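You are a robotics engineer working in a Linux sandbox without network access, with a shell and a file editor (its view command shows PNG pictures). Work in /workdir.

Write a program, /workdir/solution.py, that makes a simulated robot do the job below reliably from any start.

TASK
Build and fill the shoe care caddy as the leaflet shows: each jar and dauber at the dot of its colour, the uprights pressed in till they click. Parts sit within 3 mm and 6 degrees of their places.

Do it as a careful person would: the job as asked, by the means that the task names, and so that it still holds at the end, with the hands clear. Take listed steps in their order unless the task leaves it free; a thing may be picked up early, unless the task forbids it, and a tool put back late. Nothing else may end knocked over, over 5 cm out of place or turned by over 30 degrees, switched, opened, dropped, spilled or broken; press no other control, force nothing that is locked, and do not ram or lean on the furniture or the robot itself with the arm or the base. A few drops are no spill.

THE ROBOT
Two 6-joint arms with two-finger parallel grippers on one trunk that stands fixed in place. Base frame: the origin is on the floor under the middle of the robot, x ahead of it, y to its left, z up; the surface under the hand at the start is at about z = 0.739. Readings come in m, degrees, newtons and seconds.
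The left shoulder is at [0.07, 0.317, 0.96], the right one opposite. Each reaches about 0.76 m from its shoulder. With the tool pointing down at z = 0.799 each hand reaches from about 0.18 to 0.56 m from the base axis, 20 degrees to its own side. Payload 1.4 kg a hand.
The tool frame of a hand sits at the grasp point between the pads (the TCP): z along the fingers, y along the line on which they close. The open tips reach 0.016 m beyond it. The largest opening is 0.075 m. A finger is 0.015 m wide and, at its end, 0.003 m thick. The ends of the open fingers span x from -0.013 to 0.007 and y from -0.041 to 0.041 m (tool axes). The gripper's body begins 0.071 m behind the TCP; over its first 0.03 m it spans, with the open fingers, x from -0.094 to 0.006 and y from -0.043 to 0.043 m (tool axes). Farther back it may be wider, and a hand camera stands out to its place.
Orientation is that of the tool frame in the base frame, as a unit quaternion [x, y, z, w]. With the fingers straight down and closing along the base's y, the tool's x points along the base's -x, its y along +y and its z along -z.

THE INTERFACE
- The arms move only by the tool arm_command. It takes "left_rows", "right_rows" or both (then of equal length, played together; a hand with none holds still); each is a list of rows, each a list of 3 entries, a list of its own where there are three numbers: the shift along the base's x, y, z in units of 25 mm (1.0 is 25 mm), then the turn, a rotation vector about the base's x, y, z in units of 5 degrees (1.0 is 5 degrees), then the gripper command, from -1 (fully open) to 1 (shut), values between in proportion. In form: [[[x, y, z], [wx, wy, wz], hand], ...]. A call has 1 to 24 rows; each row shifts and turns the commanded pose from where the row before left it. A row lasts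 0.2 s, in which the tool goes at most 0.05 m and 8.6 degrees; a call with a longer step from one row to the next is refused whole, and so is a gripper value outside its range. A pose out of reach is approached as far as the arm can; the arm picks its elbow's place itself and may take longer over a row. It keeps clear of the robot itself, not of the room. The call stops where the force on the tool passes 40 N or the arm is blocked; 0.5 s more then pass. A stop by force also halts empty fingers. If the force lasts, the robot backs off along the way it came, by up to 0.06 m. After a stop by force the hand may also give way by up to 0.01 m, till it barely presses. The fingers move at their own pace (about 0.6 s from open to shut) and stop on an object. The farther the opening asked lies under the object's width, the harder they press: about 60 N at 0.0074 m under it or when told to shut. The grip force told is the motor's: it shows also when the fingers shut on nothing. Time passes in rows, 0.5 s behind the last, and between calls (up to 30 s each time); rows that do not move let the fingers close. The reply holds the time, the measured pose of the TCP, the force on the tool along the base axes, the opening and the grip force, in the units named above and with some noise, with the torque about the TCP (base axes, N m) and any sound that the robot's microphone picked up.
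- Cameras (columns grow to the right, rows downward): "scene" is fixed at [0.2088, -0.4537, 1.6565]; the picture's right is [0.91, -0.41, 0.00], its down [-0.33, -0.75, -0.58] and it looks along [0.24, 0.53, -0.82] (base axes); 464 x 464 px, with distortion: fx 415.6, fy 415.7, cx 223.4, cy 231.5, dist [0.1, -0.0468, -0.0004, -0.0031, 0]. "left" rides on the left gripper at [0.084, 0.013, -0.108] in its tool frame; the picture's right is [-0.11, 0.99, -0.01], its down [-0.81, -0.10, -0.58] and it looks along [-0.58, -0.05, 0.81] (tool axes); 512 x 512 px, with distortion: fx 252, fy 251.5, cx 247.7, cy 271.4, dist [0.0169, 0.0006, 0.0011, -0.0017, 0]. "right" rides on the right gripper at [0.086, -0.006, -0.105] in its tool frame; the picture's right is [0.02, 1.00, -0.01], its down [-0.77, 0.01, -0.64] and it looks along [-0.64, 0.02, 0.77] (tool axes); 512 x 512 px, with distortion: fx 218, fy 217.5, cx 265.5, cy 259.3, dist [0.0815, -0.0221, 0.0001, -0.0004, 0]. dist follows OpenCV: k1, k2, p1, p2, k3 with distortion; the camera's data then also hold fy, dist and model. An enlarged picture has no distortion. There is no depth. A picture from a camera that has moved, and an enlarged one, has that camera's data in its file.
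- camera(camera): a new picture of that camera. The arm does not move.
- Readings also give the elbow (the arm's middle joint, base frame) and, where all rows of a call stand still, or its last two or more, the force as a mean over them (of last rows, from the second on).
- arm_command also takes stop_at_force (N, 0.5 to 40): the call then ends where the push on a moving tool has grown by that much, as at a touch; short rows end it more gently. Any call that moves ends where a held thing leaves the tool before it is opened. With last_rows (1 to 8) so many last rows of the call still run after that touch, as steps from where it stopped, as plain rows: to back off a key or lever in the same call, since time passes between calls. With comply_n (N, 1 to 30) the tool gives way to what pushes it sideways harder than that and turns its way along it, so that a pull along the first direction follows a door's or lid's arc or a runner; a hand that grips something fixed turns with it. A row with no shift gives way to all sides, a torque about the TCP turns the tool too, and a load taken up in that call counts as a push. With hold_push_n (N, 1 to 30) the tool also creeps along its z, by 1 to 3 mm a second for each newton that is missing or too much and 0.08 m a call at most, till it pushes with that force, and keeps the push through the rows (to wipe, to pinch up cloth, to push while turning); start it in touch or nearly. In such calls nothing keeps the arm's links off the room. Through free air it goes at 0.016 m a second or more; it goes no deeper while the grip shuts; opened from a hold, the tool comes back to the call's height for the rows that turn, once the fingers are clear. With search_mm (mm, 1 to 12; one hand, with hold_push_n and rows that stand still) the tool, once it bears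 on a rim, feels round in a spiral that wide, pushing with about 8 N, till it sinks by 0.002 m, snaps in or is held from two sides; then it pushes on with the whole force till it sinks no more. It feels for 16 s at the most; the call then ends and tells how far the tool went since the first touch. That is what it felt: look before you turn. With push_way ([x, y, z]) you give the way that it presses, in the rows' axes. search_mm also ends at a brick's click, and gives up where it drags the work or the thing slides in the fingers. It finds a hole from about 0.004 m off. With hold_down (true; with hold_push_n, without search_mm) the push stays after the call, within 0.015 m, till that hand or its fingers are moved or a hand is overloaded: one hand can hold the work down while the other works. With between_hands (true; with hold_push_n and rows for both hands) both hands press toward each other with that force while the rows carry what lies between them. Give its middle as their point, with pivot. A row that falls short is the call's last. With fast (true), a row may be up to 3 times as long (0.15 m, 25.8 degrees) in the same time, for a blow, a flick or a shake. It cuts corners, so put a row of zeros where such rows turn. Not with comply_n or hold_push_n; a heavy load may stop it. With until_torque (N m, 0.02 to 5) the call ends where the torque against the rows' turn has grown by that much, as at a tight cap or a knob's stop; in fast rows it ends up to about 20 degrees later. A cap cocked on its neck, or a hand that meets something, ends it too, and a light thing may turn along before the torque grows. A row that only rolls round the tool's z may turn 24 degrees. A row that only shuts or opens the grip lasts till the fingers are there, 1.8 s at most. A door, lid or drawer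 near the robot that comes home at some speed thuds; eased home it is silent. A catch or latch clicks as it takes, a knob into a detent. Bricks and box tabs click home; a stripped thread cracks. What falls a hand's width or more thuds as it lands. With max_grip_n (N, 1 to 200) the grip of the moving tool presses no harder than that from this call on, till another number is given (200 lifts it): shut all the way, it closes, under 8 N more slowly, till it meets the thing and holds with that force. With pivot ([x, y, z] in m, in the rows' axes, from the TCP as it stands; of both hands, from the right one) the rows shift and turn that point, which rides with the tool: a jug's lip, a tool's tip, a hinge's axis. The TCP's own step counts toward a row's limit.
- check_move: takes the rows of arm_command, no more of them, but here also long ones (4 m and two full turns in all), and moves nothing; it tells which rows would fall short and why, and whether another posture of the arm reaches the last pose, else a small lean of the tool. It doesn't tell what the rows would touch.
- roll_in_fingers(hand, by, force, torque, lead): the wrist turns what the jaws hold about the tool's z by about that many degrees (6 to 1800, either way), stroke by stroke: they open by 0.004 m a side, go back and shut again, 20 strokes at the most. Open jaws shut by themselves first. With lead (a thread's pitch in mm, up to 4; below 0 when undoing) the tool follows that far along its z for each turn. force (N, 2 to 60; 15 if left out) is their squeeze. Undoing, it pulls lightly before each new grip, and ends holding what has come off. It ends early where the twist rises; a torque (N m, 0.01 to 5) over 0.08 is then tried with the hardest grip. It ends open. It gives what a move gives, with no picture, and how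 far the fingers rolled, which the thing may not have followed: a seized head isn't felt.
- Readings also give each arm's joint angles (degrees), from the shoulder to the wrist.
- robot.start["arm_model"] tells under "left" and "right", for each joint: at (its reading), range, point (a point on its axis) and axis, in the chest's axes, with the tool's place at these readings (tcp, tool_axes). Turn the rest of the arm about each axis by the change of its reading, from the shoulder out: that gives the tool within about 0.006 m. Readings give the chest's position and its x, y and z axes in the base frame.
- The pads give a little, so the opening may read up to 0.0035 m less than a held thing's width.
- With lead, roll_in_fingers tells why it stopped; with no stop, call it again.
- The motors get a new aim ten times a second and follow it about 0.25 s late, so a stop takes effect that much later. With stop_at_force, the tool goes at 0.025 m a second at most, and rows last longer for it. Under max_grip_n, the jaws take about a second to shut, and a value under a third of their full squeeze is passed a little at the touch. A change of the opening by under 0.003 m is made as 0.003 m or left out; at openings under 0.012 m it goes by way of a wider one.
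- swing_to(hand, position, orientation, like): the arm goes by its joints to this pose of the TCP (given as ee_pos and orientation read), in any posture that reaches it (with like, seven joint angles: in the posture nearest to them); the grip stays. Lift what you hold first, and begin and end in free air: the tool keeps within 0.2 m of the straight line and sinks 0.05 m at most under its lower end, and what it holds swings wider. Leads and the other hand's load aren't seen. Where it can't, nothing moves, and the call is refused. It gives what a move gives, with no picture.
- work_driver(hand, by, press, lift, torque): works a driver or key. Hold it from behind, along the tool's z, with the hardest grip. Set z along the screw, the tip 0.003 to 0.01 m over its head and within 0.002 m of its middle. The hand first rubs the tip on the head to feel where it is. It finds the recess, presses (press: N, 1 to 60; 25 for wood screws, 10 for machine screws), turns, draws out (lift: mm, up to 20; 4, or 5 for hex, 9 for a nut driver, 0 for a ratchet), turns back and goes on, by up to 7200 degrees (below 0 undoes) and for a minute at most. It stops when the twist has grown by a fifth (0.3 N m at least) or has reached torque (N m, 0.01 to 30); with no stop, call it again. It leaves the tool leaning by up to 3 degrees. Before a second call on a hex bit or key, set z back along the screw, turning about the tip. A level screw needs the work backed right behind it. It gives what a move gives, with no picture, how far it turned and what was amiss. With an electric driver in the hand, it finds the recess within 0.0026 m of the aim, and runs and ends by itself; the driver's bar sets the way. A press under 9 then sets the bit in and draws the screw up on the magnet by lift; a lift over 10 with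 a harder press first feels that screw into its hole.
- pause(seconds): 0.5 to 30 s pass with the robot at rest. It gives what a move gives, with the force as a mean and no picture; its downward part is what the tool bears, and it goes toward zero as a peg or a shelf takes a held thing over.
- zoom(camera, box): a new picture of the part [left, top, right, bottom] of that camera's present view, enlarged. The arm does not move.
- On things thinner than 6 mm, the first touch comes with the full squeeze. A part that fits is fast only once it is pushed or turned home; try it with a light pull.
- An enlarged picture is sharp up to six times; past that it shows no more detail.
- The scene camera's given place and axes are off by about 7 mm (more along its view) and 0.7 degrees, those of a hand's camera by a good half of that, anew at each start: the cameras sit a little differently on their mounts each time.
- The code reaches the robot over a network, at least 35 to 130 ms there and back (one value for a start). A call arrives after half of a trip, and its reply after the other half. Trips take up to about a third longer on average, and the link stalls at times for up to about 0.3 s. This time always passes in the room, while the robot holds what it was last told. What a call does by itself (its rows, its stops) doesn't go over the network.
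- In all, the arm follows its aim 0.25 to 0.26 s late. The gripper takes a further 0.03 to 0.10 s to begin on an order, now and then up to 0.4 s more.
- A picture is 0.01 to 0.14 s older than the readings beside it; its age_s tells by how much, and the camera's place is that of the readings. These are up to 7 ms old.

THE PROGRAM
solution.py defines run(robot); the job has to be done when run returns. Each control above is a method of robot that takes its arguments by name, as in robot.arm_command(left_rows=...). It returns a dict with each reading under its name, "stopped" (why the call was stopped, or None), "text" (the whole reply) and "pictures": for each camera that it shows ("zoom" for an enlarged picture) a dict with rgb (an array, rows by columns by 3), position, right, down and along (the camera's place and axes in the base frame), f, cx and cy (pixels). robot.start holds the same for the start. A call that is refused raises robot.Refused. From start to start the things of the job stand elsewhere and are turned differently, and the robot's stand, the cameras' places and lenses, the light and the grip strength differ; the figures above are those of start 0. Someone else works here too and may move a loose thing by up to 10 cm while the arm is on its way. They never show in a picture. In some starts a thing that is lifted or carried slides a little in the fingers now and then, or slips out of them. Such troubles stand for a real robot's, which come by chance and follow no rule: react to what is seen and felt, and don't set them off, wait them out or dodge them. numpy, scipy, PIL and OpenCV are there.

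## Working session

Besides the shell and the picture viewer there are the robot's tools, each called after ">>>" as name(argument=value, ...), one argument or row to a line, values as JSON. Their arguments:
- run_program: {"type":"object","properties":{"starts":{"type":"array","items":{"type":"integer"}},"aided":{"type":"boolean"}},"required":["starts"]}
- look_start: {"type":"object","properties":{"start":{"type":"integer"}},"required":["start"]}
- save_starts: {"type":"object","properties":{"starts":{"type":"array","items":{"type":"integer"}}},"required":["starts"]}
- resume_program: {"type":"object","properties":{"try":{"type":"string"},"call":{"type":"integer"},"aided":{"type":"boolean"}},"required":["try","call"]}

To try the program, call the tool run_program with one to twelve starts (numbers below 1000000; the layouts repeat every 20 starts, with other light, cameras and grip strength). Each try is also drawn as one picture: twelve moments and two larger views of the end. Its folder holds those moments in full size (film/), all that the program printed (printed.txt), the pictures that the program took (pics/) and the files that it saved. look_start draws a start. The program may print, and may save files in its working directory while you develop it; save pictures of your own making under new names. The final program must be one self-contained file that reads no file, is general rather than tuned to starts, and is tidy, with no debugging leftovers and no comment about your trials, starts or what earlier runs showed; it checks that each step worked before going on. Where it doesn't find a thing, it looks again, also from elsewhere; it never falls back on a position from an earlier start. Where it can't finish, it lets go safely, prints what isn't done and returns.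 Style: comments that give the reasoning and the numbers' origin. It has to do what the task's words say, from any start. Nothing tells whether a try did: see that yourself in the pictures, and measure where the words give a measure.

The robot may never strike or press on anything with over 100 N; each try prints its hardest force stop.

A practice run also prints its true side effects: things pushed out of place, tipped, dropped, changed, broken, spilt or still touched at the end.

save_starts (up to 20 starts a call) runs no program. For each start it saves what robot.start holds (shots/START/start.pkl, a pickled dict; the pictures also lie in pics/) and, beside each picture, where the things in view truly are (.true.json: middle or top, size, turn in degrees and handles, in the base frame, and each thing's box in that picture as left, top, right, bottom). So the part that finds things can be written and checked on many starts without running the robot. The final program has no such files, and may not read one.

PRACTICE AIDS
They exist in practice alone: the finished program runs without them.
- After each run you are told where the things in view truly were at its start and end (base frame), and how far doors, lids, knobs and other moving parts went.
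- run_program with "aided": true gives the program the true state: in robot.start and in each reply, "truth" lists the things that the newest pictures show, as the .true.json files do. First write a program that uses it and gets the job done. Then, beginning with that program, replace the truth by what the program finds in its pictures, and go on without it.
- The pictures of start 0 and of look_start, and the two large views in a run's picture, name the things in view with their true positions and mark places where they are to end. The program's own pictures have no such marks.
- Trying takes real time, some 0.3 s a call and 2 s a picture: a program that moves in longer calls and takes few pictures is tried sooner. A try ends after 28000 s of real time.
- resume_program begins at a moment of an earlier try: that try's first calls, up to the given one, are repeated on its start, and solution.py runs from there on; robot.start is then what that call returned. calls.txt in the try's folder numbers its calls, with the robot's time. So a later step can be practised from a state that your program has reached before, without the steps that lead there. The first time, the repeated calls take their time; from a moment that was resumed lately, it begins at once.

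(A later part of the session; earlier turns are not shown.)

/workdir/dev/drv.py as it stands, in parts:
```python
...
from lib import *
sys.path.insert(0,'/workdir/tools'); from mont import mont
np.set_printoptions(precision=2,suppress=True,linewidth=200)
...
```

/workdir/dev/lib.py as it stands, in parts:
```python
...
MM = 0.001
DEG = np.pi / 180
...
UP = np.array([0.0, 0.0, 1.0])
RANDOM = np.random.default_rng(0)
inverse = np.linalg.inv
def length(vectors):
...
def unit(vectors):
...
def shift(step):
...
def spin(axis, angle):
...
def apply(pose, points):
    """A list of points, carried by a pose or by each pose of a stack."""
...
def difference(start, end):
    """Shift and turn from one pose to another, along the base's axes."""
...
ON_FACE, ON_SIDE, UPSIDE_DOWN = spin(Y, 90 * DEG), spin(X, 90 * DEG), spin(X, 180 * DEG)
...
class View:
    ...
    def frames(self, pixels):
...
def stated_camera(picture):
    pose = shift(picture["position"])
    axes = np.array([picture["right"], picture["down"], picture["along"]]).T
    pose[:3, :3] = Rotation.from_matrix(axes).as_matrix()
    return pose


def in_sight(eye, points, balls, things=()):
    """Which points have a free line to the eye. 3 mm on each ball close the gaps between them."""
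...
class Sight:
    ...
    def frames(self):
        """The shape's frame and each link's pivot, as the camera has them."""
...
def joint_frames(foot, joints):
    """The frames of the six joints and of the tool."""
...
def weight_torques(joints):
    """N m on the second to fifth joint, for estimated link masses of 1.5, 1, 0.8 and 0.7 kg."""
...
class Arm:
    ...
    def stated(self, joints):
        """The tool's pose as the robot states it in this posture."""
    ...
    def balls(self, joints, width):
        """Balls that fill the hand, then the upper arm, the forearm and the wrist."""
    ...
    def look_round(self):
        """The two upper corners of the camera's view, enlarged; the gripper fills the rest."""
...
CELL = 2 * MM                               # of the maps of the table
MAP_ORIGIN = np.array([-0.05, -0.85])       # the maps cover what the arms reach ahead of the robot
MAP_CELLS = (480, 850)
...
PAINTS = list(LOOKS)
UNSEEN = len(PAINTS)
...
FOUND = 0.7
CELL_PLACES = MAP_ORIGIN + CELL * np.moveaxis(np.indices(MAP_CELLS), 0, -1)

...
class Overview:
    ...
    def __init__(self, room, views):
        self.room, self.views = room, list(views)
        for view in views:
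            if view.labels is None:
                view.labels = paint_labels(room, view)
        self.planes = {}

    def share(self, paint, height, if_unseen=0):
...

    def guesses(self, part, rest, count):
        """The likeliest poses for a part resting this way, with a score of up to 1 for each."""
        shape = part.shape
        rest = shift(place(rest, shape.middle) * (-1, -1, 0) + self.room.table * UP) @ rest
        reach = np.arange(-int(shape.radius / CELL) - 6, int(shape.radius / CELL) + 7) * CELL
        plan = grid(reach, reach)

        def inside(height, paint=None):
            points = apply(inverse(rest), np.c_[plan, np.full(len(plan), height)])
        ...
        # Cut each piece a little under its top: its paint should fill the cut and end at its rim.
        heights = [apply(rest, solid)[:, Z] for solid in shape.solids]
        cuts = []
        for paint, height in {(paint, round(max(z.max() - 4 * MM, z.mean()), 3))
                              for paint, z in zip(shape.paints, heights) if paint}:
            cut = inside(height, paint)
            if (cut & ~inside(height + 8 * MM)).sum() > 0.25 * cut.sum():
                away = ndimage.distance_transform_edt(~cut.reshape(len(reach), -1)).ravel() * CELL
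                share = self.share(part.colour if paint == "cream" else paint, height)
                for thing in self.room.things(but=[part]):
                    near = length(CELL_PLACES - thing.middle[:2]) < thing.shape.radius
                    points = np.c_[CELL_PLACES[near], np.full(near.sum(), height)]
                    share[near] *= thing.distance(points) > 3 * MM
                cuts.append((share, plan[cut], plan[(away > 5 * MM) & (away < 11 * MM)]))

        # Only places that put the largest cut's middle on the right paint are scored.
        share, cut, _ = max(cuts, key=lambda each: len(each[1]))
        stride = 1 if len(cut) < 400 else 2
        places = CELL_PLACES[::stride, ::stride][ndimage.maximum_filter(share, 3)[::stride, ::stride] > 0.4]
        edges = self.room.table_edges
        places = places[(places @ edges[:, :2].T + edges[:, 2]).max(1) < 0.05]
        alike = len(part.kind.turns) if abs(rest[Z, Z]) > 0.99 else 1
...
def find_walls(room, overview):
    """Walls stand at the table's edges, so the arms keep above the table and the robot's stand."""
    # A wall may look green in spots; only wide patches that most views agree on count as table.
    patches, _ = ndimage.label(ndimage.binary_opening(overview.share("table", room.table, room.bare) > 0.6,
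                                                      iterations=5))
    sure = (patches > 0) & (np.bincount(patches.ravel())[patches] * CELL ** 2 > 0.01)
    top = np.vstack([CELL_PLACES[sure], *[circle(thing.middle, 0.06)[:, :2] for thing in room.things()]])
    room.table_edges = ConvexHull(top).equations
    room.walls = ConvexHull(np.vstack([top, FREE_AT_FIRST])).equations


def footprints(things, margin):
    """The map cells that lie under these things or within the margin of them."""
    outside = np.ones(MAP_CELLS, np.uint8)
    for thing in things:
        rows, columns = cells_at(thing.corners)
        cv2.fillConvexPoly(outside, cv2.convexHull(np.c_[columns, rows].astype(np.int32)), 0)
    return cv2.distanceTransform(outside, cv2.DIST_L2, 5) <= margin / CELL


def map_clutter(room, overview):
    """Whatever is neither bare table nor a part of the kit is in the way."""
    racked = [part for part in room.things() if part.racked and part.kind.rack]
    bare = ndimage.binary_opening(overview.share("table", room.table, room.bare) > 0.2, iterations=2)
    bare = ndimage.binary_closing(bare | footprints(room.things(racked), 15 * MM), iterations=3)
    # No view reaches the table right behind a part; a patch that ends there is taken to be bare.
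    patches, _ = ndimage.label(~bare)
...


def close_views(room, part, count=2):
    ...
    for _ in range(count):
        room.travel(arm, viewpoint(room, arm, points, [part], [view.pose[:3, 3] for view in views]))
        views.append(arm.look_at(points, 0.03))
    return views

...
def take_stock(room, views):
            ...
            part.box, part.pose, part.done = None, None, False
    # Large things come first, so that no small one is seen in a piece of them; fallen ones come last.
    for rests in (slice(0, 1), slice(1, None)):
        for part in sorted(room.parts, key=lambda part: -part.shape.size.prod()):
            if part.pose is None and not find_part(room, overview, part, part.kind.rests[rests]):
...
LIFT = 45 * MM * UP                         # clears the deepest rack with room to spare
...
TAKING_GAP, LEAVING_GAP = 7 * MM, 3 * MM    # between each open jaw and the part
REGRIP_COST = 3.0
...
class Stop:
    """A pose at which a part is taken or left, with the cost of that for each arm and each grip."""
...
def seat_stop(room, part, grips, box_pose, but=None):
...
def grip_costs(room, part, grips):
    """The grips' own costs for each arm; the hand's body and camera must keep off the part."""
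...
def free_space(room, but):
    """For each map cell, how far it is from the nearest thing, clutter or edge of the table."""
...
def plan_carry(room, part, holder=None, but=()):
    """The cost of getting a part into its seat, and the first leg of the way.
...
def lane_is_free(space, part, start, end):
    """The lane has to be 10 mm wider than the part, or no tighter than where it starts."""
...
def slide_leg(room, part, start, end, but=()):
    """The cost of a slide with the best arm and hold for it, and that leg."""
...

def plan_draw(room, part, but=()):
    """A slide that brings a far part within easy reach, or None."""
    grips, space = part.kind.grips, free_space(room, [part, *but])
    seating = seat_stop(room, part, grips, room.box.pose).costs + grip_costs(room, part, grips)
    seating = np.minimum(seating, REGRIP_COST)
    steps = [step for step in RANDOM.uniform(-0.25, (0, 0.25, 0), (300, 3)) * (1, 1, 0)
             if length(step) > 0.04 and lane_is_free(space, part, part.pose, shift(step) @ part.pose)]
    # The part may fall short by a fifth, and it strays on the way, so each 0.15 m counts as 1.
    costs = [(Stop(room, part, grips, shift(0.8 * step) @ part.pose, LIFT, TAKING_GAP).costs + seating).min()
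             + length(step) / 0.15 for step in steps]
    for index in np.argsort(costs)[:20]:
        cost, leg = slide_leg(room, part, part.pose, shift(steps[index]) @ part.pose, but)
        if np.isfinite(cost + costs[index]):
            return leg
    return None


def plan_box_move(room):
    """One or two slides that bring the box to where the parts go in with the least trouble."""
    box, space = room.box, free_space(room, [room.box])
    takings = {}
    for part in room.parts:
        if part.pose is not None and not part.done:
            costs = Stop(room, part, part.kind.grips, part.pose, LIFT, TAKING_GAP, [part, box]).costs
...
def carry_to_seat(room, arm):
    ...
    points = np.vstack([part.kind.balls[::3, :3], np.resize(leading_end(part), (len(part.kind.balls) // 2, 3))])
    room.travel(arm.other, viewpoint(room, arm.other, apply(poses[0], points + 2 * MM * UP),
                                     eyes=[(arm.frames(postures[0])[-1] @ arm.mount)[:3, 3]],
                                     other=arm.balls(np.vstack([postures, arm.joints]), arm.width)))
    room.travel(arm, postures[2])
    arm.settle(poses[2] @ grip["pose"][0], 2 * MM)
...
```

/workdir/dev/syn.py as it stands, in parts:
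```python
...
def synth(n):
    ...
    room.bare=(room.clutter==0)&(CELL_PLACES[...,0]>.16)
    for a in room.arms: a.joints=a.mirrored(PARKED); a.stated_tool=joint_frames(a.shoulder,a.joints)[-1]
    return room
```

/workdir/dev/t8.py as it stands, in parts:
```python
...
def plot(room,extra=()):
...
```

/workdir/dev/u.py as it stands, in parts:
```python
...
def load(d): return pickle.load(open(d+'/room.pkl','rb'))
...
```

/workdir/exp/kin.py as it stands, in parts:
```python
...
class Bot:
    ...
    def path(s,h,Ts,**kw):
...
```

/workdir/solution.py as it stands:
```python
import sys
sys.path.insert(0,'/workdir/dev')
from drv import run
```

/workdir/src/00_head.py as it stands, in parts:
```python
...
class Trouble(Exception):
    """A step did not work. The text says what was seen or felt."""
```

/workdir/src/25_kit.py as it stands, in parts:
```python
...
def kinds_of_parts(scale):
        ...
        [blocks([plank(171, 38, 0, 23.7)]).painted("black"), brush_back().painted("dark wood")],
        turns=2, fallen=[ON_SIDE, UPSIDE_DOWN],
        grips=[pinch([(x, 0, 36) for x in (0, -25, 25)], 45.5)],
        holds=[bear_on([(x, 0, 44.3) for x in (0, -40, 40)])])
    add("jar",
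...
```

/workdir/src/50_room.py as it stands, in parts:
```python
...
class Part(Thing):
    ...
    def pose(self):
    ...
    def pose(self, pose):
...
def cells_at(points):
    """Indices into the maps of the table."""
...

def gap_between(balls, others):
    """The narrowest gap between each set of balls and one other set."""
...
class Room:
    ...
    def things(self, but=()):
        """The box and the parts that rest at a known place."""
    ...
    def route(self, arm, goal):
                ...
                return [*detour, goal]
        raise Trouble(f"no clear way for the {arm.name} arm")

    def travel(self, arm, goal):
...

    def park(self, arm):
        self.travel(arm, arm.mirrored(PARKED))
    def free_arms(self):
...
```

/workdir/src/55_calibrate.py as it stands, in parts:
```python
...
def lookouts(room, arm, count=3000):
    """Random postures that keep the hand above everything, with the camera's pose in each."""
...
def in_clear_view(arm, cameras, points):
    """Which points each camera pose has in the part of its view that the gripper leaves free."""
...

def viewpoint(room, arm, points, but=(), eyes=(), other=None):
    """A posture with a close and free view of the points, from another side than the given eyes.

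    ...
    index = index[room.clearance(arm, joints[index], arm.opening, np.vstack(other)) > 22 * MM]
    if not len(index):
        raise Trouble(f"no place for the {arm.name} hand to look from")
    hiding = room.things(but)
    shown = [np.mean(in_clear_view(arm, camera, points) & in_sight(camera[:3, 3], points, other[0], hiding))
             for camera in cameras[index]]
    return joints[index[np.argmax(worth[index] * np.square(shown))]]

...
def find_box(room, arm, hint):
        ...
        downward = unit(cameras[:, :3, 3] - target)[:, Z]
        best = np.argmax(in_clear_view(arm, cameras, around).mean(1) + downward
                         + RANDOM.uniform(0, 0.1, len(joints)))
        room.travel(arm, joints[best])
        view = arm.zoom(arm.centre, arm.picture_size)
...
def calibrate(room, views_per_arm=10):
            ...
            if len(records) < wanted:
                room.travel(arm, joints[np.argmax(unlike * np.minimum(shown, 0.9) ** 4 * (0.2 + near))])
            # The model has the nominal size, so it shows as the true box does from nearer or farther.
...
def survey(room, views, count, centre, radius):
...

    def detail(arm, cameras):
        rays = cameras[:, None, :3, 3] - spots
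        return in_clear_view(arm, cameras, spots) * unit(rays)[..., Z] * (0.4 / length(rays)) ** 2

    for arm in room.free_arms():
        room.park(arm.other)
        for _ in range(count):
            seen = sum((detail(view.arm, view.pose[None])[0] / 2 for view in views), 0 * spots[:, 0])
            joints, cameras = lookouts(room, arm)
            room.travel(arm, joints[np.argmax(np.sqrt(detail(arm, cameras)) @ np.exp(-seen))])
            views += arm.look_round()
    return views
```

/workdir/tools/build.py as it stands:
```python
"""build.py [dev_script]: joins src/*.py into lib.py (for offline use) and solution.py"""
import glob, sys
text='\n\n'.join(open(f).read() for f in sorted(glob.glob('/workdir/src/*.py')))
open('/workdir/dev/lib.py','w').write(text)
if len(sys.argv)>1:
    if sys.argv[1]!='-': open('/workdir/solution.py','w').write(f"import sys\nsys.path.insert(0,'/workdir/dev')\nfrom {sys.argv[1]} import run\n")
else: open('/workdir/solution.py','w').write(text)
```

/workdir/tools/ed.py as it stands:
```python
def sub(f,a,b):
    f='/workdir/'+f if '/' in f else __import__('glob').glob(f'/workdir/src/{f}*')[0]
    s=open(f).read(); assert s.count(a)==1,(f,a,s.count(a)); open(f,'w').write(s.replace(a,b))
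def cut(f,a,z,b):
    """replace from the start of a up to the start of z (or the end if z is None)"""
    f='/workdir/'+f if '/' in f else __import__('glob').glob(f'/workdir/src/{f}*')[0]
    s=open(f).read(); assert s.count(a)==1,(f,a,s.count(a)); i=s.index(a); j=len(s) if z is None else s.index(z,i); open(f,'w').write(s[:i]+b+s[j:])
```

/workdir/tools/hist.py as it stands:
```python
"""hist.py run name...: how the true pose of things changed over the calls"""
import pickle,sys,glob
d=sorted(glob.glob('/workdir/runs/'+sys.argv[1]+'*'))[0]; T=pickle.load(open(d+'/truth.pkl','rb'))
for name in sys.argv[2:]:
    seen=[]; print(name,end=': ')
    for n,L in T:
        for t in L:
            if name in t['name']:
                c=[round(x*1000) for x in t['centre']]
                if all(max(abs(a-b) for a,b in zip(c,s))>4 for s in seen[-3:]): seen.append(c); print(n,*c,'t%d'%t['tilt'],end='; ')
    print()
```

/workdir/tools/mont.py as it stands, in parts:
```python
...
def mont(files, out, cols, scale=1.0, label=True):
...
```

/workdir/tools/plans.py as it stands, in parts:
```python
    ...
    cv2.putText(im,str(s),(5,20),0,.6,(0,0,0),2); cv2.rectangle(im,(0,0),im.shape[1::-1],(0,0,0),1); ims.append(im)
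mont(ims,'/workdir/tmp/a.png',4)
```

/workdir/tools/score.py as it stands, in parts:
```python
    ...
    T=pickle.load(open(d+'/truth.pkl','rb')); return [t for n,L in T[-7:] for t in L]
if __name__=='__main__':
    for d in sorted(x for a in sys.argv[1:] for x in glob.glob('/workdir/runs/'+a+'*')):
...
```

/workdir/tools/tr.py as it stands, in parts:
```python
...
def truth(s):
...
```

```bash
cd /workdir && tools/L 020
```

```text
020_start0 {Trouble: no clear way for the right arm.} 91 98 (black jar 0.21 [ 0. -2. 0.]) (black jar 0.2 [-1. 0. 0.]) 86 91 91 90 81 86 84 96 95 95 94 95 (black jar 0.28 [ 2. -1. 1.]) (black jar 0.19 [ 0. -1. -1.]) (black jar 0.21 [ 2. -1. 0.]) {BOX 283 8.513005320286153 [5.7 5.9 6. 6.1 6.1]} |329di L1.2 |394di L1.2 |465di L1.1 |526br R4.3 92 |544br R4.2 87 |560br R4.2 88 |576br R4.2 87 |593br R4.2 86 |606br R4.2 86 |619br R4.2 87 |634br R4.2 87 |648br R4.2 90 |663br R4.2 87 |676br R4.3 84 |688br R4.4 89 |701br R4.4 86 |712br R5.4 86 |724br R6.4via 88 |735br R6.4via (brush 0.67 [14. 21. -5.]) {Trouble: the brush is not where it was left.} (brush 0.59 [ 6. 3. -5.]) (brush 0.65 [-3. 2. 0.]) (brush 0.62 [5. 5. 0.]) (brush 0.42 [-0. -1. 0.]) (black jar 0.42 [ 0. -7. 0.]) (black jar 0.54 [ 7. -5. 0.]) (black jar 0.22 [-4. -3. -0.]) (brush 0.32 [ 1. 0. -0.]) (brush 0.3 [-1. -1. -0.]) (brush 0.29 [-2. -0. -0.]) (black jar 0.16 [-2. 1. -0.]) (black jar 0.19 [0. 2. 1.]) (black jar 0.21 [-4. -1. 2.]) |833br {Trouble: the brush is not to be seen.} 91 (brush 0.51 [ 4. -0. -0.]) (brush 0.46 [ 3. -3. -0.]) (brush 0.38 [-4. -4. -0.]) 89 (brush 0.4 [1. 1. 0.]) (brush 0.41 [ 1. -3. -0.]) (brush 0.29 [-1. -2. 0.]) |908br {Trouble: the brush is not to be seen.} (brush 0.45 [ 0. -1. 0.]) (brush 0.56 [-8. 0. -0.]) (brush 0.52 [-1. 5. -6.]) (brush 0.59 [-1.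 -1. -0.]) (brush 0.58 [-1. -2. 1.]) (brush 0.6 [11. 3. 0.]) |975br {Trouble: the brush is not to be seen.} 88 89 (brush 0.42 [ 1. -2. -0.]) (brush 0.48 [ 0. 2. -0.]) (brush 0.39 [ 0. -0. -0.]) (brush 0.32 [ 3. -1. 0.]) (brush 0.57 [-0. 1. -0.]) (brush 0.36 [ 0. -0. 0.]) |1064br {Trouble: the brush is not to be seen.} (brush 0.44 [ 1. -2. -0.]) (brush 0.58 [-2. 13. 0.]) (brush 0.33 [ 2. -3. -0.]) (brush 0.73 [-2. 0. 0.]) |1134br Linf (brush 0.42 [-18. 69. -0.]) {Trouble: the brush is not where it was left.} (brush 0.1 [12. -1. -0.]) 90 (brush 0.53 [1. 2. 0.]) (brush 0.51 [-2. -1. 0.]) (brush 0.42 [-0. 5. -0.]) (brush 0.57 [ 0. -3. 0.]) (brush 0.43 [ 0. -2. -1.]) (brush 0.39 [-1. 2. -1.]) |1239br {Trouble: the brush is not to be seen.} 92 (brush 0.61 [-8. -1. -0.]) (brush 0.53 [-0. -1. 0.]) (brush 0.43 [ 2. -3. -1.]) (brush 0.67 [-0. 1. 0.]) (brush 0.47 [-3. 1. -0.]) (brush 0.36 [ 0. 2. -0.]) |1324br {Trouble: the brush is not to be seen.} {Not done: brush, black jar, brown jar, red jar, black dauber, brown dauber, red dauber, upright, upright, bar, peg, peg.}
lo0.5 br324.6!t82,y16 ba296.8!t0,y76 sh0.4 up150.3!t0,y84 pe262.9!t0,y-69 sh0.6 up283.9!t0,y84 pe383.0!t0,y-69 ja263.1 da230.0 ja275.4 da232.4 ja268.1 da255.6
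020_start1 93 92 (black jar 0.12 [-0. 2. 0.]) (black jar 0.15 [ 1. -2. 0.]) 84 90 86 90 81 83 81 (long divider 0.6 [ 1. 1. -0.]) 96 97 95 97 97 (black jar 0.2 [-0. 1. 1.]) (black jar 0.21 [-0. -1. 1.]) (black jar 0.2 [ 1. 0. -0.]) {BOX 730 15.751410418143848 [5. 5. 5. 5. 5.1]} 87 |257di R1.0 |324di L1.2 |389di R1.0 |483br R3.3 {!! 497 stopped in row 3 (right hand): the held thing left the tool; the commanded pose is now the measured one} {Trouble: the right arm was stopped: stopped in row 3 (right hand): the held thing left the tool; the commanded pose is now the measured one.} 94 (black jar 0.13 [-3. 7. -0.]) (black jar 0.07 [-1. -0. 0.]) (black jar 0.11 [-6. -3. 0.]) (black jar 0.21 [4. 3. 2.]) (black jar 0.15 [ -2. 5. -12.]) (black jar 0.14 [-2. -5. 0.]) |561br R5.6 94 |575br R5.6 94 |592br R5.5 91 |604br R5.5 92 |619br R5.5 92 |632br R5.5 87 |651br R5.5 87 |663br R5.5 82 |678br R5.5 89 |691br R5.5 87 |705br R5.5 85 |721br R5.5 (brush 0.6 [11. 35. -1.]) {Trouble: the brush is not where it was left.} (brush 0.52 [10. 6. -1.]) 89 (brush 0.67 [ 1. 1. -0.]) (brush 0.64 [-3. -2. 0.]) (brush 0.6 [2. 4. 0.]) 90 (brush 0.6 [ 0. -0. -0.]) (brush 0.47 [1. 4. 0.]) (brush 0.6 [-4. 0. -0.]) |822br {Trouble: the brush is not to be seen.} (brush 0.64 [ 1. -1. 0.]) (brush 0.56 [-4. -1. 0.]) (brush 0.55 [-4. 5. -0.]) (brush 0.64 [-0. 2. -0.]) (brush 0.38 [ 2. -4. -0.]) (brush 0.53 [-8. -0. 0.]) |896br {Trouble: the brush is not to be seen.} (brush 0.55 [-4. 1. 0.]) (brush 0.59 [ 2. -1. 0.]) (brush 0.61 [3. 4. 6.]) (brush 0.66 [-0. -0. 0.]) (brush 0.5 [-2. -1. 0.]) (brush 0.51 [3. 1. 0.]) |974br {Trouble: the brush is not to be seen.} 91 91 (brush 0.63 [ 1. -0. 0.]) (brush 0.52 [-1. -1. 0.]) (brush 0.44 [-2. 9. -1.]) (brush 0.67 [ 0. -1. 0.]) (brush 0.54 [-4. 1. 0.]) (brush 0.5 [-0. -4.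 0.]) |1059br {Trouble: the brush is not to be seen.} 90 (brush 0.56 [-1. 0. 0.]) (brush 0.65 [-2. 4. 6.]) (brush 0.38 [ 3. -2. -4.]) (brush 0.59 [ 3. -2. 0.]) (brush 0.42 [ 0. -2. 0.]) (brush 0.53 [-1. -0. -0.]) |1150br {Trouble: the brush is not to be seen.} 89 (brush 0.52 [-1. 4. 0.]) (brush 0.49 [-4. 6. 0.]) (brush 0.47 [-1. 3. 0.]) (brush 0.45 [ 1. -3. 0.]) (brush 0.38 [-1. -2. -0.]) (brush 0.38 [-0. -2. 0.]) |1238br {Trouble: the brush is not to be seen.} {Not done: brush, black jar, brown jar, red jar, black dauber, brown dauber, red dauber, upright, upright, bar, peg, peg.}
lo1.2 br466.9!t82,y14 ba413.7!t0,y86 sh1.0 up463.7!t0,y-68 pe488.4!t0,y-81 sh1.9 up345.7!t0,y-68 pe271.0!t0,y-81 ja566.9 da310.0 ja560.7 da269.1 ja537.6 da240.1
```

```bash
cd /workdir && python tools/hist.py 020_start1 brush | cut -c1-400; sed -n 484,499p runs/020_start1/calls.txt | tr '\n' ';'; python - <<'E'
import pickle,glob,sys
sys.path.insert(0,'tools'); from mont import mont
import cv2
ims=[]
for s in (0,1):
    T=pickle.load(open(f'runs/020_start{s}/truth.pkl','rb'))
    ns=[n for n,L in T if any(t['name']=='black cream jar' for t in L) and n<(329,257)[s]]; print(ns)
    for n in ns[-4:]:
        ims.append(cv2.imread(glob.glob(f'runs/020_start{s}/pics/%03d_*.[jp][pn]g'%n)[0]))
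mont(ims,'tmp/a.png',4,.6)
E
ls runs/020_start0/pics | head -5
```

```text
brush: 1 380 -285 763 t0; 496 380 -286 777 t0; 569 349 -278 763 t0; 586 326 -249 763 t0; 598 325 -289 763 t0; 614 319 -252 763 t0; 626 301 -224 763 t0; 644 277 -197 763 t0; 658 248 -174 763 t0; 673 245 -206 763 t0; 684 248 -280 764 t1; 699 248 -241 763 t0; 715 250 -345 763 t0; 732 255 -378 764 t82; 
484 792.4 s arm_command;485 795.4 s arm_command;486 795.5 s zoom;487 796.9 s arm_command;488 797.9 s arm_command;489 798.9 s arm_command;490 799.7 s arm_command;491 800.5 s arm_command;492 801.2 s arm_command;493 802.0 s arm_command;494 803.5 s arm_command;495 804.5 s arm_command;496 805.7 s arm_command;497 807.7 s arm_command;498 808.7 s arm_command;499 810.4 s arm_command;[1, 2, 3, 4, 5, 6, 7, 8, 9, 10, 11, 12, 13, 14, 15, 16, 17, 18, 19, 20, 21, 22, 23, 24, 25, 26, 27, 28, 29, 30, 31, 32, 33, 34, 35, 36, 37, 38, 39, 40, 41, 42, 43, 44, 45, 46, 47, 48, 49, 50, 51, 52, 53, 54, 55, 56, 57, 58, 59, 60, 61, 62, 63, 64, 65, 66, 67, 68, 69, 70, 71, 72, 73, 74, 75, 76, 77, 78, 79, 80, 81, 82, 83, 84, 85, 86, 87, 88, 89, 90, 91, 92, 93, 94, 95, 96, 97, 98, 99, 100, 101, 102, 103, 104, 105, 106, 107, 108, 109, 110, 111, 112, 113, 114, 115, 116, 117, 118, 119, 120, 121, 122, 123, 124, 125, 126, 127, 128, 129, 130, 131, 132, 133, 134, 135, 136, 137, 138, 139, 140, 141, 142, 143, 144, 145, 146, 147, 148, 149, 150, 151, 152, 153, 154, 155, 156, 157, 158, 159, 160, 161, 162, 163, 164, 165, 166, 167, 168, 169, 170, 171, 172, 173, 174, 175, 176, 177, 178, 179, 180, 181, 182, 183, 184, 185, 186, 187, 188, 189, 190, 191, 192, 193, 194, 195, 196, 197, 198, 199, 200, 201, 202, 203, 204, 205, 206, 207, 208, 209, 210, 211, 212, 213, 214, 215, 216, 217, 218, 219, 220, 221, 222, 223, 224, 225, 226, 227, 228, 229, 230, 231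, 232, 233, 234, 235, 236, 237, 238, 239, 240, 241, 242, 243, 244, 245, 246, 247, 248, 249, 250, 251, 252, 253, 254, 255, 256, 257, 258, 259, 260, 261, 262, 263, 264, 265, 266, 267, 268, 269, 270, 271, 272, 273, 274, 275, 276, 277, 278, 279, 280, 281, 282, 283, 284, 285, 286, 287, 288, 289, 290, 291, 292, 293, 294, 295, 296, 297, 298, 299, 300, 301, 302, 303, 304, 305, 306, 307, 308, 309, 310, 311, 312, 313, 314, 315, 316, 317, 318, 319, 320, 321, 322, 323, 324, 325, 326, 327, 328]
000_left.json
000_left.png
000_right.json
000_right.png
000_scene.jsonTraceback (most recent call last):
  File "<stdin>", line 9, in <module>
IndexError: list index out of range
```

```bash
cd /workdir && ls runs/020_start0/pics | sed -n '8,14p' | tr '\n' ' '; ls runs/020_start0/pics | wc -l; cat > tools/seen.py <<'E'
"""seen.py run x y z [n]: crops of the pictures that have this point in view"""
import sys,glob,json,cv2,numpy as np
sys.path.insert(0,'/workdir/tools'); from mont import mont
def crops(run,P,count,r=.09):
    out=[]
    for f in sorted(glob.glob(f'/workdir/runs/{run}/pics/*zoom*.json'),key=lambda f:int(f.split('/')[-1].split('_')[0])):
        c=json.load(open(f)); l=np.array([c['right'],c['down'],c['along']])@(np.array(P)-c['position']); u=l[:2]/l[2]*c['f']+(c['cx'],c['cy'])
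        im=cv2.imread(f[:-4]+'png')
        if l[2]>0 and (u>0).all() and (u<len(im)).all():
            h=int(r/l[2]*c['f']); out.append(cv2.putText(cv2.resize(cv2.getRectSubPix(im,(2*h,2*h),tuple(u)),(200,200)),f.split('/')[-1][:3],(2,14),0,.5,(0,255,255)))
        if len(out)==count: break
    return out
if __name__=='__main__': mont(crops(sys.argv[1],[float(x) for x in sys.argv[2:5]],int(sys.argv[5])),'/workdir/tmp/a.png',6)
E
python - <<'E'
import sys; sys.path.insert(0,'/workdir/tools')
from seen import *
mont(crops('020_start0',(.569,.565,.763),12)+crops('020_start1',(.558,.591,.763),12),'/workdir/tmp/a.png',6)
E
```

```text
008_zoom.png 009_zoom.json 009_zoom.png 010_zoom.json 010_zoom.png 011_zoom.json 011_zoom.png 1204
```

View /workdir/tmp/a.png

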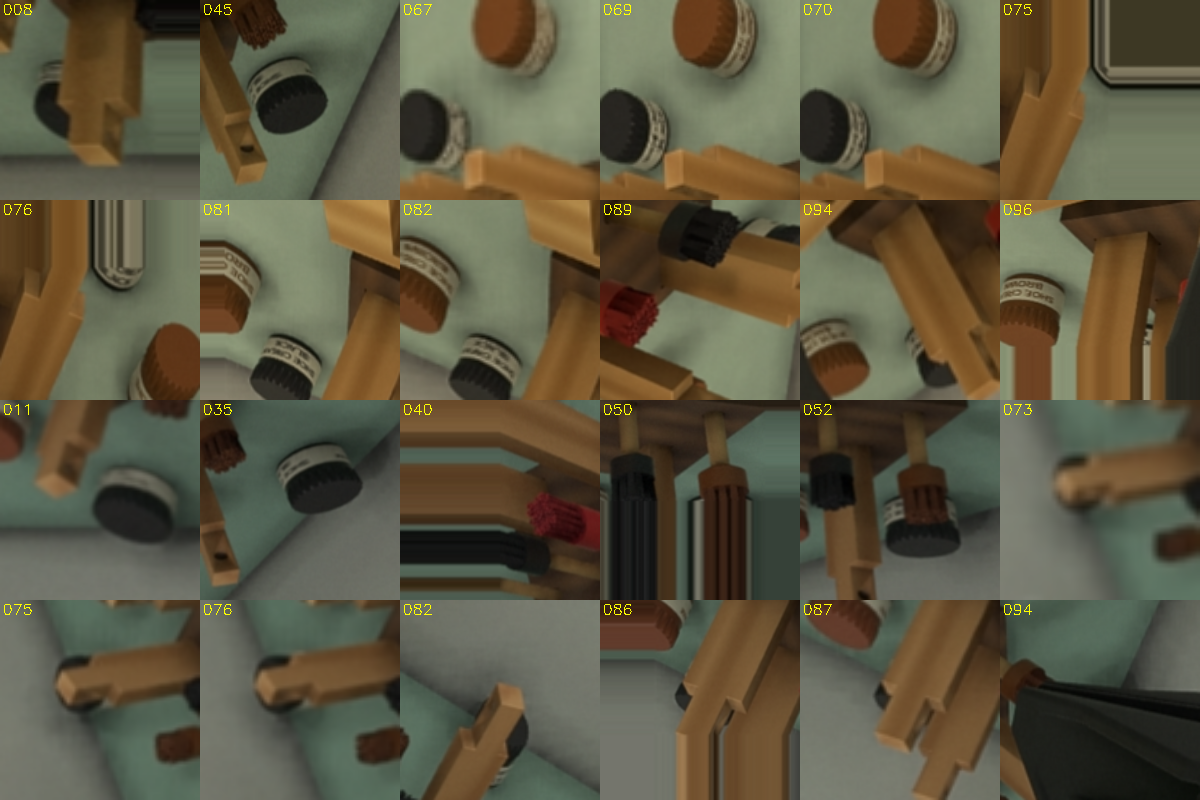

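```bash
cd /workdir && tools/L 020_start1 389 497 | cut -c1-110 | head -48; python - <<'E'
import pickle,numpy as np
np.set_printoptions(precision=1,suppress=True)
for m in pickle.load(open('/workdir/runs/020_start1/moves.pkl','rb')):
    if 491<m[0]<499: print(m[0],m[2],np.degrees(m[5]),m[6],m[7],m[8])
for n,L in pickle.load(open('/workdir/runs/020_start1/truth.pkl','rb')):
    if 492<n<499: print(n,[(t['centre'],t['tilt']) for t in L if 'brush' in t['name']],len(L))
E
```

```text
CHECKPOINT 389 short divider cpu 109
PLAN 1.0 right False
LAST LOOK 0.99 [-3. 1.3 0.4 -0.1 -0.1 1.1]
GRASP 3.9 4.6
 409 off 0.0 1.7 48.4 rot 0.0 -0.0 0.3 push 0 0 0 m 82 85 90 95 89 87
 415 off 0.8 -0.9 33.1 rot -0.2 -0.1 -0.0 push 0 0 0 m 78 86 85 91 89 85
 422 off 0.6 0.4 29.0 rot 0.2 0.1 0.1 push -0 -0 3 m 78 86 83 90 89 84
 429 off -0.3 1.2 31.3 rot 0.1 -0.2 0.1 push -1 -1 -3 m 78 87 84 90 89 84
 436 off -0.4 0.8 30.8 rot 0.1 0.0 0.2 push 2 -0 4 m 79 87 84 91 89 84
 439 off 1.2 2.7 29.7 rot 0.7 -0.3 0.3 push 1 -2 -0 m 71 85 82 90 89 85
 442 off 1.8 0.0 28.2 rot 0.3 -0.2 -0.2 push 1 -0 1 m 74 85 81 89 88 85
 445 off 1.5 0.1 27.5 rot 0.2 -0.3 -0.3 push 0 -1 -3 m 76 86 83 89 88 84
 448 off -0.0 -1.0 22.7 rot -0.2 -0.1 -0.2 push 1 1 2 m 79 84 83 89 88 85
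 451 off 0.5 0.3 22.0 rot 0.1 -0.1 -0.1 push 1 0 -2 m 77 84 81 88 87 85
 454 off -0.1 -1.1 15.6 rot -0.4 0.0 -0.1 push 1 2 4 m 77 86 82 89 88 86
 457 off 0.3 1.3 15.3 rot 0.3 -0.0 0.1 push 1 1 -1 m 71 89 81 87 88 85
 460 off -0.4 0.4 11.7 rot 0.3 0.2 0.2 push 2 2 2 m 74 90 81 91 87 83
 463 off 0.4 0.8 11.7 rot 0.3 0.1 -0.0 push 2 1 -2 m 80 91 79 90 87 85
 466 off 0.1 0.2 6.5 rot -0.1 0.1 -0.0 push 1 1 3 m 83 88 84 91 86 85
 469 off 0.2 0.6 5.9 rot 0.0 0.1 -0.0 push 1 1 -2 m 79 91 83 90 85 86
 472 off -0.2 0.1 1.6 rot 0.0 0.0 -0.0 push 2 1 2 m 85 87 83 91 84 84
 475 off 0.3 0.7 1.7 rot 0.2 -0.1 -0.0 push 1 0 -1 m 86 81 83 91 85 86
 478 off 0.4 0.6 0.3 rot 0.0 -0.1 -0.0 push 1 -1 -3 m 87 88 82 91 84 84
SEATED 0.96 [-0.2 0.6 0.2 0.1 0.8 -0.2] True
CHECKPOINT 483 brush cpu 118
PLAN 3.3 right False
LAST LOOK 0.92 [ 2.3 0.2 0.7 0. 0.5 -0.1]
GRASP 45.2 45.0
!! 497 stopped in row 3 (right hand): the held thing left the tool; the commanded pose is now the measured one
Trouble: the right arm was stopped: stopped in row 3 (right hand): the held thing left the tool; the commanded
CLOSE brush 0.94 [-1. -0. -0.]
CLOSE black jar 0.13 [-3. 7. -0.]
CLOSE black jar 0.07 [-1. -0. 0.]
CLOSE black jar 0.11 [-6. -3. 0.]
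CLOSE black jar 0.21 [4. 3. 2.]
CLOSE black jar 0.15 [ -2. 5. -12.]
CLOSE black jar 0.14 [-2. -5. 0.]
492 1 [ 3.6 29.7 24.8 30.1 -0.7 -5. ] [-1.2, -0.8, 0.5] None 0.0593
493 1 [ 3.4 29.6 24.6 30.2 -0.4 -5.5] [1.7, -0.7, -0.8] None 0.0593
494 1 [ 3.5 29.6 24.7 30.3 -0.5 -5.4] [-0.4, -0.2, 0.0] None 0.0452
495 2 [ 3.6 29.2 24.6 31.3 -0.6 -5.4] [1.5, 0.4, -1.4] brush 0.0452
496 3 [ 3.4 27.7 23.7 33.1 -0.4 -5.4] [0.3, 0.4, -2.0] brush 0.0452
497 3 [ 3.5 25.9 22.4 36.  -0.4 -5.4] [0.0, -0.1, 0.2] brush 0.0
498 1 [ 3.5 25.9 22.4 36.  -0.4 -5.4] [0.9, 0.2, -0.3] None 0.0129
493 [([0.38, -0.285, 0.763], 0)] 16
494 [([0.379, -0.286, 0.764], 0)] 16
495 [([0.376, -0.286, 0.766], 1)] 16
496 [([0.38, -0.286, 0.777], 0)] 16
497 [([0.378, -0.286, 0.763], 0)] 16
498 [([0.378, -0.286, 0.763], 0)] 16
```

```bash
cd /workdir/dev && cat > t10.py <<'E'
from u import *
for d in ('020_start0','020_start1'):
  M=pickle.load(open(f'../runs/{d}/moves.pkl','rb'))
  for name in ('left','right'):
    R=[m for m in M if m[1]==name]
    L=np.array([(m[3]-m[4])/DEG for m in R])[1:]; Q=np.array([m[4] for m in R]); D=np.diff(Q,axis=0)/DEG; W=weight_torques(Q[1:]); W=np.c_[0*W[:,0],W,0*W[:,0]]
    free=np.array([not m[7] for m in R])[1:]; out=[]
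    for j in range(6):
        ok=free&(np.abs(D[:,j])>.3)&(np.abs(L[:,j])<3); s=np.sign(D[:,j])
        A=np.c_[np.ones(len(s)),s,W[:,j]-W[:,j].mean(),s*(abs(W[:,j])-abs(W[:,j]).mean())]
        for _ in range(3): c=np.linalg.lstsq(A[ok],L[ok,j],rcond=None)[0]; r=L[:,j]-A@c; ok&=abs(r)<2.5*r[ok].std()
        small=ok&(abs(D[:,j])<2)
        out.append('%.2f±%.2f (%.2f %.2f) r%.2f sm%.2f|'%(*c,r[ok].std(),(r*s)[small].mean()))
    print(name[0],*out)
R=[m for m in M if m[1]=='right' and 408<m[0]<437]
for a,b in zip(R,R[1:]): print(b[0],'dcmd',((b[3]-a[3])/DEG)[:4],'dq',((b[4]-a[4])/DEG)[:4],'lead',((b[3]-b[4])/DEG)[:4])
E
python t10.py
```

```text
l -0.22±0.15 (0.00 0.00) r0.23 sm-0.11| -0.06±0.18 (0.02 0.02) r0.24 sm-0.04| 0.25±0.15 (-0.05 0.05) r0.27 sm-0.04| -0.12±0.11 (0.09 0.26) r0.28 sm-0.05| 0.11±0.17 (-0.22 -0.03) r0.18 sm-0.15| -0.15±0.24 (0.00 0.00) r0.24 sm0.01|
r -0.07±0.25 (0.00 0.00) r0.31 sm-0.16| -0.42±0.20 (0.04 0.01) r0.48 sm0.02| 0.27±0.13 (-0.30 -0.01) r0.47 sm-0.04| 0.16±0.11 (0.18 0.20) r0.53 sm-0.04| 0.17±0.23 (-0.18 0.27) r0.21 sm-0.01| -0.02±0.32 (0.00 0.00) r0.33 sm-0.18|
l 0.27±0.02 (0.00 0.00) r0.37 sm-0.13| 0.42±0.22 (-0.03 0.03) r0.40 sm-0.19| -0.93±0.20 (-0.07 0.07) r0.63 sm-0.13| 0.57±0.05 (0.01 -0.06) r0.53 sm-0.13| -0.01±0.20 (0.70 0.48) r0.29 sm-0.06| -0.00±0.16 (0.00 0.00) r0.27 sm-0.29|
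r -0.11±0.15 (0.00 0.00) r0.22 sm-0.10| 0.18±0.19 (0.00 -0.01) r0.32 sm0.02| -0.16±0.17 (0.07 0.04) r0.38 sm0.09| 0.15±0.13 (-0.17 -0.13) r0.40 sm0.04| 0.24±0.23 (-0.60 -0.30) r0.33 sm-0.05| -0.05±0.13 (0.00 0.00) r0.27 sm-0.10|
411 dcmd [ 0.13  0.12  0.57 -0.17] dq [ 0.09  0.2   0.7  -0.53] lead [ 0.06  0.63 -0.37  0.15]
412 dcmd [ 0.04 -0.09 -0.12  0.36] dq [-0.05 -0.17  0.28  0.11] lead [ 0.15  0.71 -0.78  0.4 ]
413 dcmd [ 0.09  0.08 -0.41  0.25] dq [ 0.13  0.15 -0.45  0.31] lead [ 0.11  0.64 -0.73  0.35]
416 dcmd [ 0.1   0.2   0.28 -0.58] dq [ 0.15  0.13  0.1  -0.12] lead [ 0.06  0.71 -0.55 -0.11]
417 dcmd [-0.05  0.07  0.18 -0.46] dq [-0.02  0.36 -0.23  0.11] lead [ 0.04  0.42 -0.14 -0.68]
418 dcmd [-0.02 -0.29  0.42 -0.58] dq [-0.04 -0.07  0.32 -0.77] lead [ 0.06  0.2  -0.05 -0.5 ]
419 dcmd [ 0.02 -0.23  0.09  0.19] dq [-0.01 -0.02  0.03 -0.01] lead [ 0.09 -0.01  0.02 -0.29]
420 dcmd [ 0.03 -0.21  0.06  0.21] dq [ 0.04  0.03 -0.04  0.14] lead [ 0.08 -0.25  0.12 -0.22]
423 dcmd [ 0.11 -0.16 -0.05  0.32] dq [-0.01 -0.1  -0.01  0.22] lead [ 0.19 -0.31  0.08 -0.12]
424 dcmd [ 0.12 -0.06 -0.05  0.1 ] dq [ 0.01 -0.51  0.55 -0.16] lead [ 0.3   0.14 -0.52  0.14]
425 dcmd [ 0.11  0.45 -0.6   0.26] dq [ 0.31  0.09 -0.8   0.64] lead [ 0.1   0.5  -0.31 -0.24]
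426 dcmd [-0.2   0.36  0.2  -0.38] dq [-0.3   0.17  0.29 -0.6 ] lead [ 0.2   0.68 -0.4  -0.03]
427 dcmd [ 0.1   0.18 -0.08  0.21] dq [ 0.22  0.15 -0.22  0.21] lead [ 0.07  0.72 -0.25 -0.02]
430 dcmd [-0.19  0.12 -0.01  0.12] dq [-0.11  0.54 -0.11  0.37] lead [-0.02  0.3  -0.15 -0.27]
431 dcmd [-0.09 -0.42  0.11 -0.26] dq [-0.01  0.06 -0.13 -0.02] lead [-0.09 -0.19  0.09 -0.51]
432 dcmd [-0.08 -0.48  0.24 -0.23] dq [-0.13 -0.5   0.59 -0.62] lead [-0.04 -0.16 -0.26 -0.13]
433 dcmd [ 0.05  0.02 -0.36  0.39] dq [ 0.17  0.07 -0.39  0.48] lead [-0.16 -0.21 -0.23 -0.23]
434 dcmd [-0.11 -0.05  0.04 -0.1 ] dq [-0.23 -0.06  0.02 -0.2 ] lead [-0.05 -0.19 -0.21 -0.12]
```

```bash
cd /workdir && cat > /tmp/e.py <<'E'
import sys; sys.path.insert(0,'/workdir/tools')
from ed import *
cut('60','''        self.planes = {}
''','    def guesses','''
    def layer(self, view, height, hiding):
        """The view's labels on the map cells at this height, but for those behind the given things."""
        plane = np.array([(0, CELL, 0, 0), (CELL, 0, 0, 0), (*MAP_ORIGIN, height, 1)]).T
        local = (inverse(view.pose) @ plane)[:3]
        lens = np.array([(view.focal, 0, view.centre[0]), (0, view.focal, view.centre[1]), (0, 0, 2)])
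        layer = cv2.warpPerspective(view.labels, lens @ local, MAP_CELLS[::-1], borderValue=UNSEEN,
                                    flags=cv2.INTER_NEAREST | cv2.WARP_INVERSE_MAP)
        rows, columns = np.ogrid[:MAP_CELLS[0], :MAP_CELLS[1]]
        layer[local[Z, 0] * columns < -local[Z, 1] * rows - local[Z, 2]] = UNSEEN   # behind the camera
        eye = view.pose[:3, 3]
        for corners in (apply(thing.pose, solid) for thing in hiding for solid in thing.shape.solids):
            if height < corners[:, Z].max() < eye[Z] - 0.01:
                stretch = (eye[Z] - height) / (eye[Z] - np.maximum(corners[:, 2:], height))
                fill_cells(layer, eye + stretch * (corners - eye), UNSEEN)
        return layer

    def share(self, paint, height, hiding=(), if_unseen=0):
        """For each map cell, the share of the views that see this paint there at this height."""
        layers = np.array([self.layer(view, height, hiding) for view in self.views])
        return (((layers == PAINTS.index(paint)).sum(0, np.float32) + 0.5 * if_unseen)
                / ((layers != UNSEEN).sum(0, np.float32) + 0.5))

''')
cut('60','''                share = self.share(part.colour''','''                cuts.append(''','''                share = self.share(part.colour if paint == "cream" else paint, height, self.room.things([part]))
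''')
sub('60','overview.share("table", room.table, room.bare) > 0.6','overview.share("table", room.table, room.things(), room.bare) > 0.6')
sub('60','overview.share("table", room.table, room.bare) > 0.2','overview.share("table", room.table, room.things(), room.bare) > 0.2')
sub('60','''        rows, columns = cells_at(thing.corners)
        cv2.fillConvexPoly(outside, cv2.convexHull(np.c_[columns, rows].astype(np.int32)), 0)
''','''        fill_cells(outside, thing.corners, 0)
''')
sub('50','''def gap_between(''','''def fill_cells(cells, points, value):
    """Fills the outline of the points on a map."""
    outline = np.rint((points[:, 1::-1] - MAP_ORIGIN[::-1]) / CELL).astype(np.int32)
    cv2.fillConvexPoly(cells, cv2.convexHull(outline), value)


def gap_between(''')
sub('60','''    # Large things come first, so that no small one is seen in a piece of them; fallen ones come last.
    for rests in (slice(0, 1), slice(1, None)):
        for part in sorted(room.parts, key=lambda part: -part.shape.size.prod()):''','''    for rests in (slice(1), slice(None)):       # first as they were laid out, then fallen over too
        for part in sorted(room.parts, key=lambda part: SEARCH_ORDER.index(part.kind.name)):''')
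sub('60','''CELL_PLACES = MAP''','''# Tall things hide others, and a small one could be seen in a piece of a large one.
SEARCH_ORDER = ("upright", "bar", "brush", "jar", "dauber", "long divider", "short divider", "peg")
CELL_PLACES = MAP''')
# visits
sub('50','''    def park(self, arm):''','''    def travel_to_best(self, arm, postures, worth):
        """Goes to the posture of most worth that there is a way to."""
        for goal in postures[np.argsort(-worth)[:6]]:
            with contextlib.suppress(NoWay):
                return self.travel(arm, goal)
        raise NoWay(f"there is no place for the {arm.name} hand to look from")

    def park(self, arm):''')
sub('50','raise Trouble(f"no clear way','raise NoWay(f"there is no clear way')
sub('00','''felt."""
''','''felt."""


class NoWay(Trouble):
    """A move could not be planned, so nothing has moved."""
''')
sub('55','''def viewpoint(room, arm, points, but=(), eyes=(), other=None):
    """A posture with a close''','''def go_and_view(room, arm, points, but=(), eyes=(), other=None):
    """Takes a hand to a close''')
sub('55','''    if not len(index):
        raise Trouble(f"no place for the {arm.name} hand to look from")
''','')
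sub('55','    return joints[index[np.argmax(worth[index] * np.square(shown))]]','    room.travel_to_best(arm, joints[index], worth[index] * np.square(shown))')
sub('55','''        best = np.argmax(in_clear_view(arm, cameras, around).mean(1) + downward
                         + RANDOM.uniform(0, 0.1, len(joints)))
        room.travel(arm, joints[best])''','''        room.travel_to_best(arm, joints, in_clear_view(arm, cameras, around).mean(1) + downward
                            + RANDOM.uniform(0, 0.1, len(joints)))''')
sub('55','room.travel(arm, joints[np.argmax(unlike * np.minimum(shown, 0.9) ** 4 * (0.2 + near))])','room.travel_to_best(arm, joints, unlike * np.minimum(shown, 0.9) ** 4 * (0.2 + near))')
cut('55','''    def detail(arm, cameras):''',None,'''    def detail(arm, cameras):
        rays = cameras[:, None, :3, 3] - spots
        return in_clear_view(arm, cameras, spots) * unit(rays)[..., Z] * (0.4 / length(rays)) ** 2

    def unhidden(cameras):
        return np.array([in_sight(eye, spots, np.zeros((0, 4)), room.things()) for eye in cameras[:, :3, 3]])

    seen, counted = np.zeros(len(spots)), 0
    for arm in room.free_arms():
        room.park(arm.other)
        for _ in range(count):
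            for view in views[counted::2]:
                seen += (detail(view.arm, view.pose[None]) * unhidden(view.pose[None]))[0]
            counted = len(views)
            joints, cameras = lookouts(room, arm)
            best = np.argsort(np.sqrt(detail(arm, cameras)) @ np.exp(-seen))[-60:]
            gains = np.sqrt(detail(arm, cameras[best]) * unhidden(cameras[best])) @ np.exp(-seen)
            room.travel_to_best(arm, joints[best], gains)
            views += arm.look_round()
    return views
''')
sub('60','room.travel(arm, viewpoint(room, arm, points, [part], [view.pose[:3, 3] for view in views]))','go_and_view(room, arm, points, [part], [view.pose[:3, 3] for view in views])')
cut('75','    room.travel(arm.other, viewpoint','    room.travel(arm, postures[2])','''    go_and_view(room, arm.other, apply(poses[0], points + 2 * MM * UP),
                eyes=[(arm.frames(postures[0])[-1] @ arm.mount)[:3, 3]],
                other=arm.balls(np.vstack([postures, arm.joints]), arm.width))
''')
# draws
cut('65','def plan_draw','def plan_box_move','''def plan_draw(room, part, but=()):
    """A slide that brings a far part within easy reach, or None if none would help."""
    grips, but = part.kind.grips, [part, *but]
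    seating = seat_stop(room, part, grips, room.box.pose, but).costs + grip_costs(room, part, grips)
    seating = np.minimum(seating, seating.min() + REGRIP_COST)

    def cost_after(step, but=None):
        # The part may fall short by a fifth, and it strays on the way, so each 0.15 m counts as 1.
        taking = Stop(room, part, grips, shift(0.8 * step) @ part.pose, LIFT, TAKING_GAP, but)
        return (taking.costs + seating).min() + length(step) / 0.15

    space, present_cost = free_space(room, but), cost_after(0 * UP, but)
    steps = [step for step in RANDOM.uniform(-0.25, (0, 0.25, 0), (300, 3)) * (1, 1, 0)
             if length(step) > 0.04 and lane_is_free(space, part, part.pose, shift(step) @ part.pose)]
    for step in sorted(steps, key=cost_after)[:20]:
        if cost_after(step, but) + REGRIP_COST < present_cost:
            cost, leg = slide_leg(room, part, part.pose, shift(step) @ part.pose, but)
            if np.isfinite(cost):
                return leg
    return None


''')
sub('25','holds=[bear_on([(x, 0, 44.3) for x in (0, -40, 40)])])','holds=[pinch([(x, 0, 34) for x in (40, 70)], 48, (0, 180), lean=70, roll=24, depth=11)])')
sub('25','turns=2, fallen=[ON_SIDE, UPSIDE_DOWN],','turns=2, fallen=[spin(X, 82 * DEG), UPSIDE_DOWN],')
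sub('dev/syn.py','joint_frames(a.shoulder,a.joints)[-1]','a.stated(a.joints)')
E
python /tmp/e.py; python tools/build.py drv; cd dev; cat > t7.py <<'E'
from syn import *
for n in range(20):
    room=synth(n); t0=time.time(); out=[]
    room.box.pose=shift((.3,.03,room.table))@spin(Z,-90*DEG)
    for p in room.parts:
        if p.pose is not None and len(p.kind.holds):
            c,l=plan_carry(room,p)
            if c>4:
                l=plan_draw(room,p); r=min(length((p.middle-a.shoulder)[:2]) for a in room.arms)
                out.append('%s r%.2f %.1f '%(p.name[-5:],r,c)+('D%d c%.1f;'%(1000*length(difference(l.start,l.end)),slide_leg(room,p,l.start,l.end)[0]) if l else 'none;'))
        p.pose=room.box.pose@p.goal; p.done=True
    print(n,*out)
E
python t7.py
```

```text
0 bar r0.59 inf D186 c0.8;
1 bar r0.57 inf D182 c0.6;
2 brush r0.65 inf D211 c1.5; n jar r0.71 inf D161 c4.8; bar r0.59 6.3 D143 c0.8;
3 d jar r0.74 inf D182 c3.9; bar r0.66 6.9 D181 c1.2;
4 bar r0.66 inf none;
5 brush r0.55 4.1 none; bar r0.61 6.4 D162 c0.9;
6 bar r0.62 inf D269 c1.8;
7 n jar r0.63 4.4 none; bar r0.58 5.0 none;
8 bar r0.58 inf D83 c0.7;
9 k jar r0.68 7.0 none; bar r0.63 6.1 none;
10 d jar r0.68 4.7 none; bar r0.57 4.6 none;
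11 bar r0.65 inf D222 c1.2;
12 n jar r0.68 5.0 none; d jar r0.73 inf D266 c3.4;
13 brush r0.33 4.1 none; bar r0.67 inf D186 c1.3;
14 bar r0.64 inf D141 c1.1;
15 brush r0.61 4.1 none; d jar r0.69 7.8 none;
16 d jar r0.71 9.0 D249 c2.8; bar r0.65 inf D191 c1.1;
17 brush r0.69 6.1 none;
18
19 bar r0.55 inf D73 c0.5;
```

```bash
cd /workdir/dev && cat > t11.py <<'E'
from t8 import *
ims=[]
for n in (4,11,14,16):
    room=synth(n); ims.append(plot(room)[:430,150:700])
mont(ims,'../tmp/a.png',2,1)
E
python t11.py
```

```text
(no output)
```

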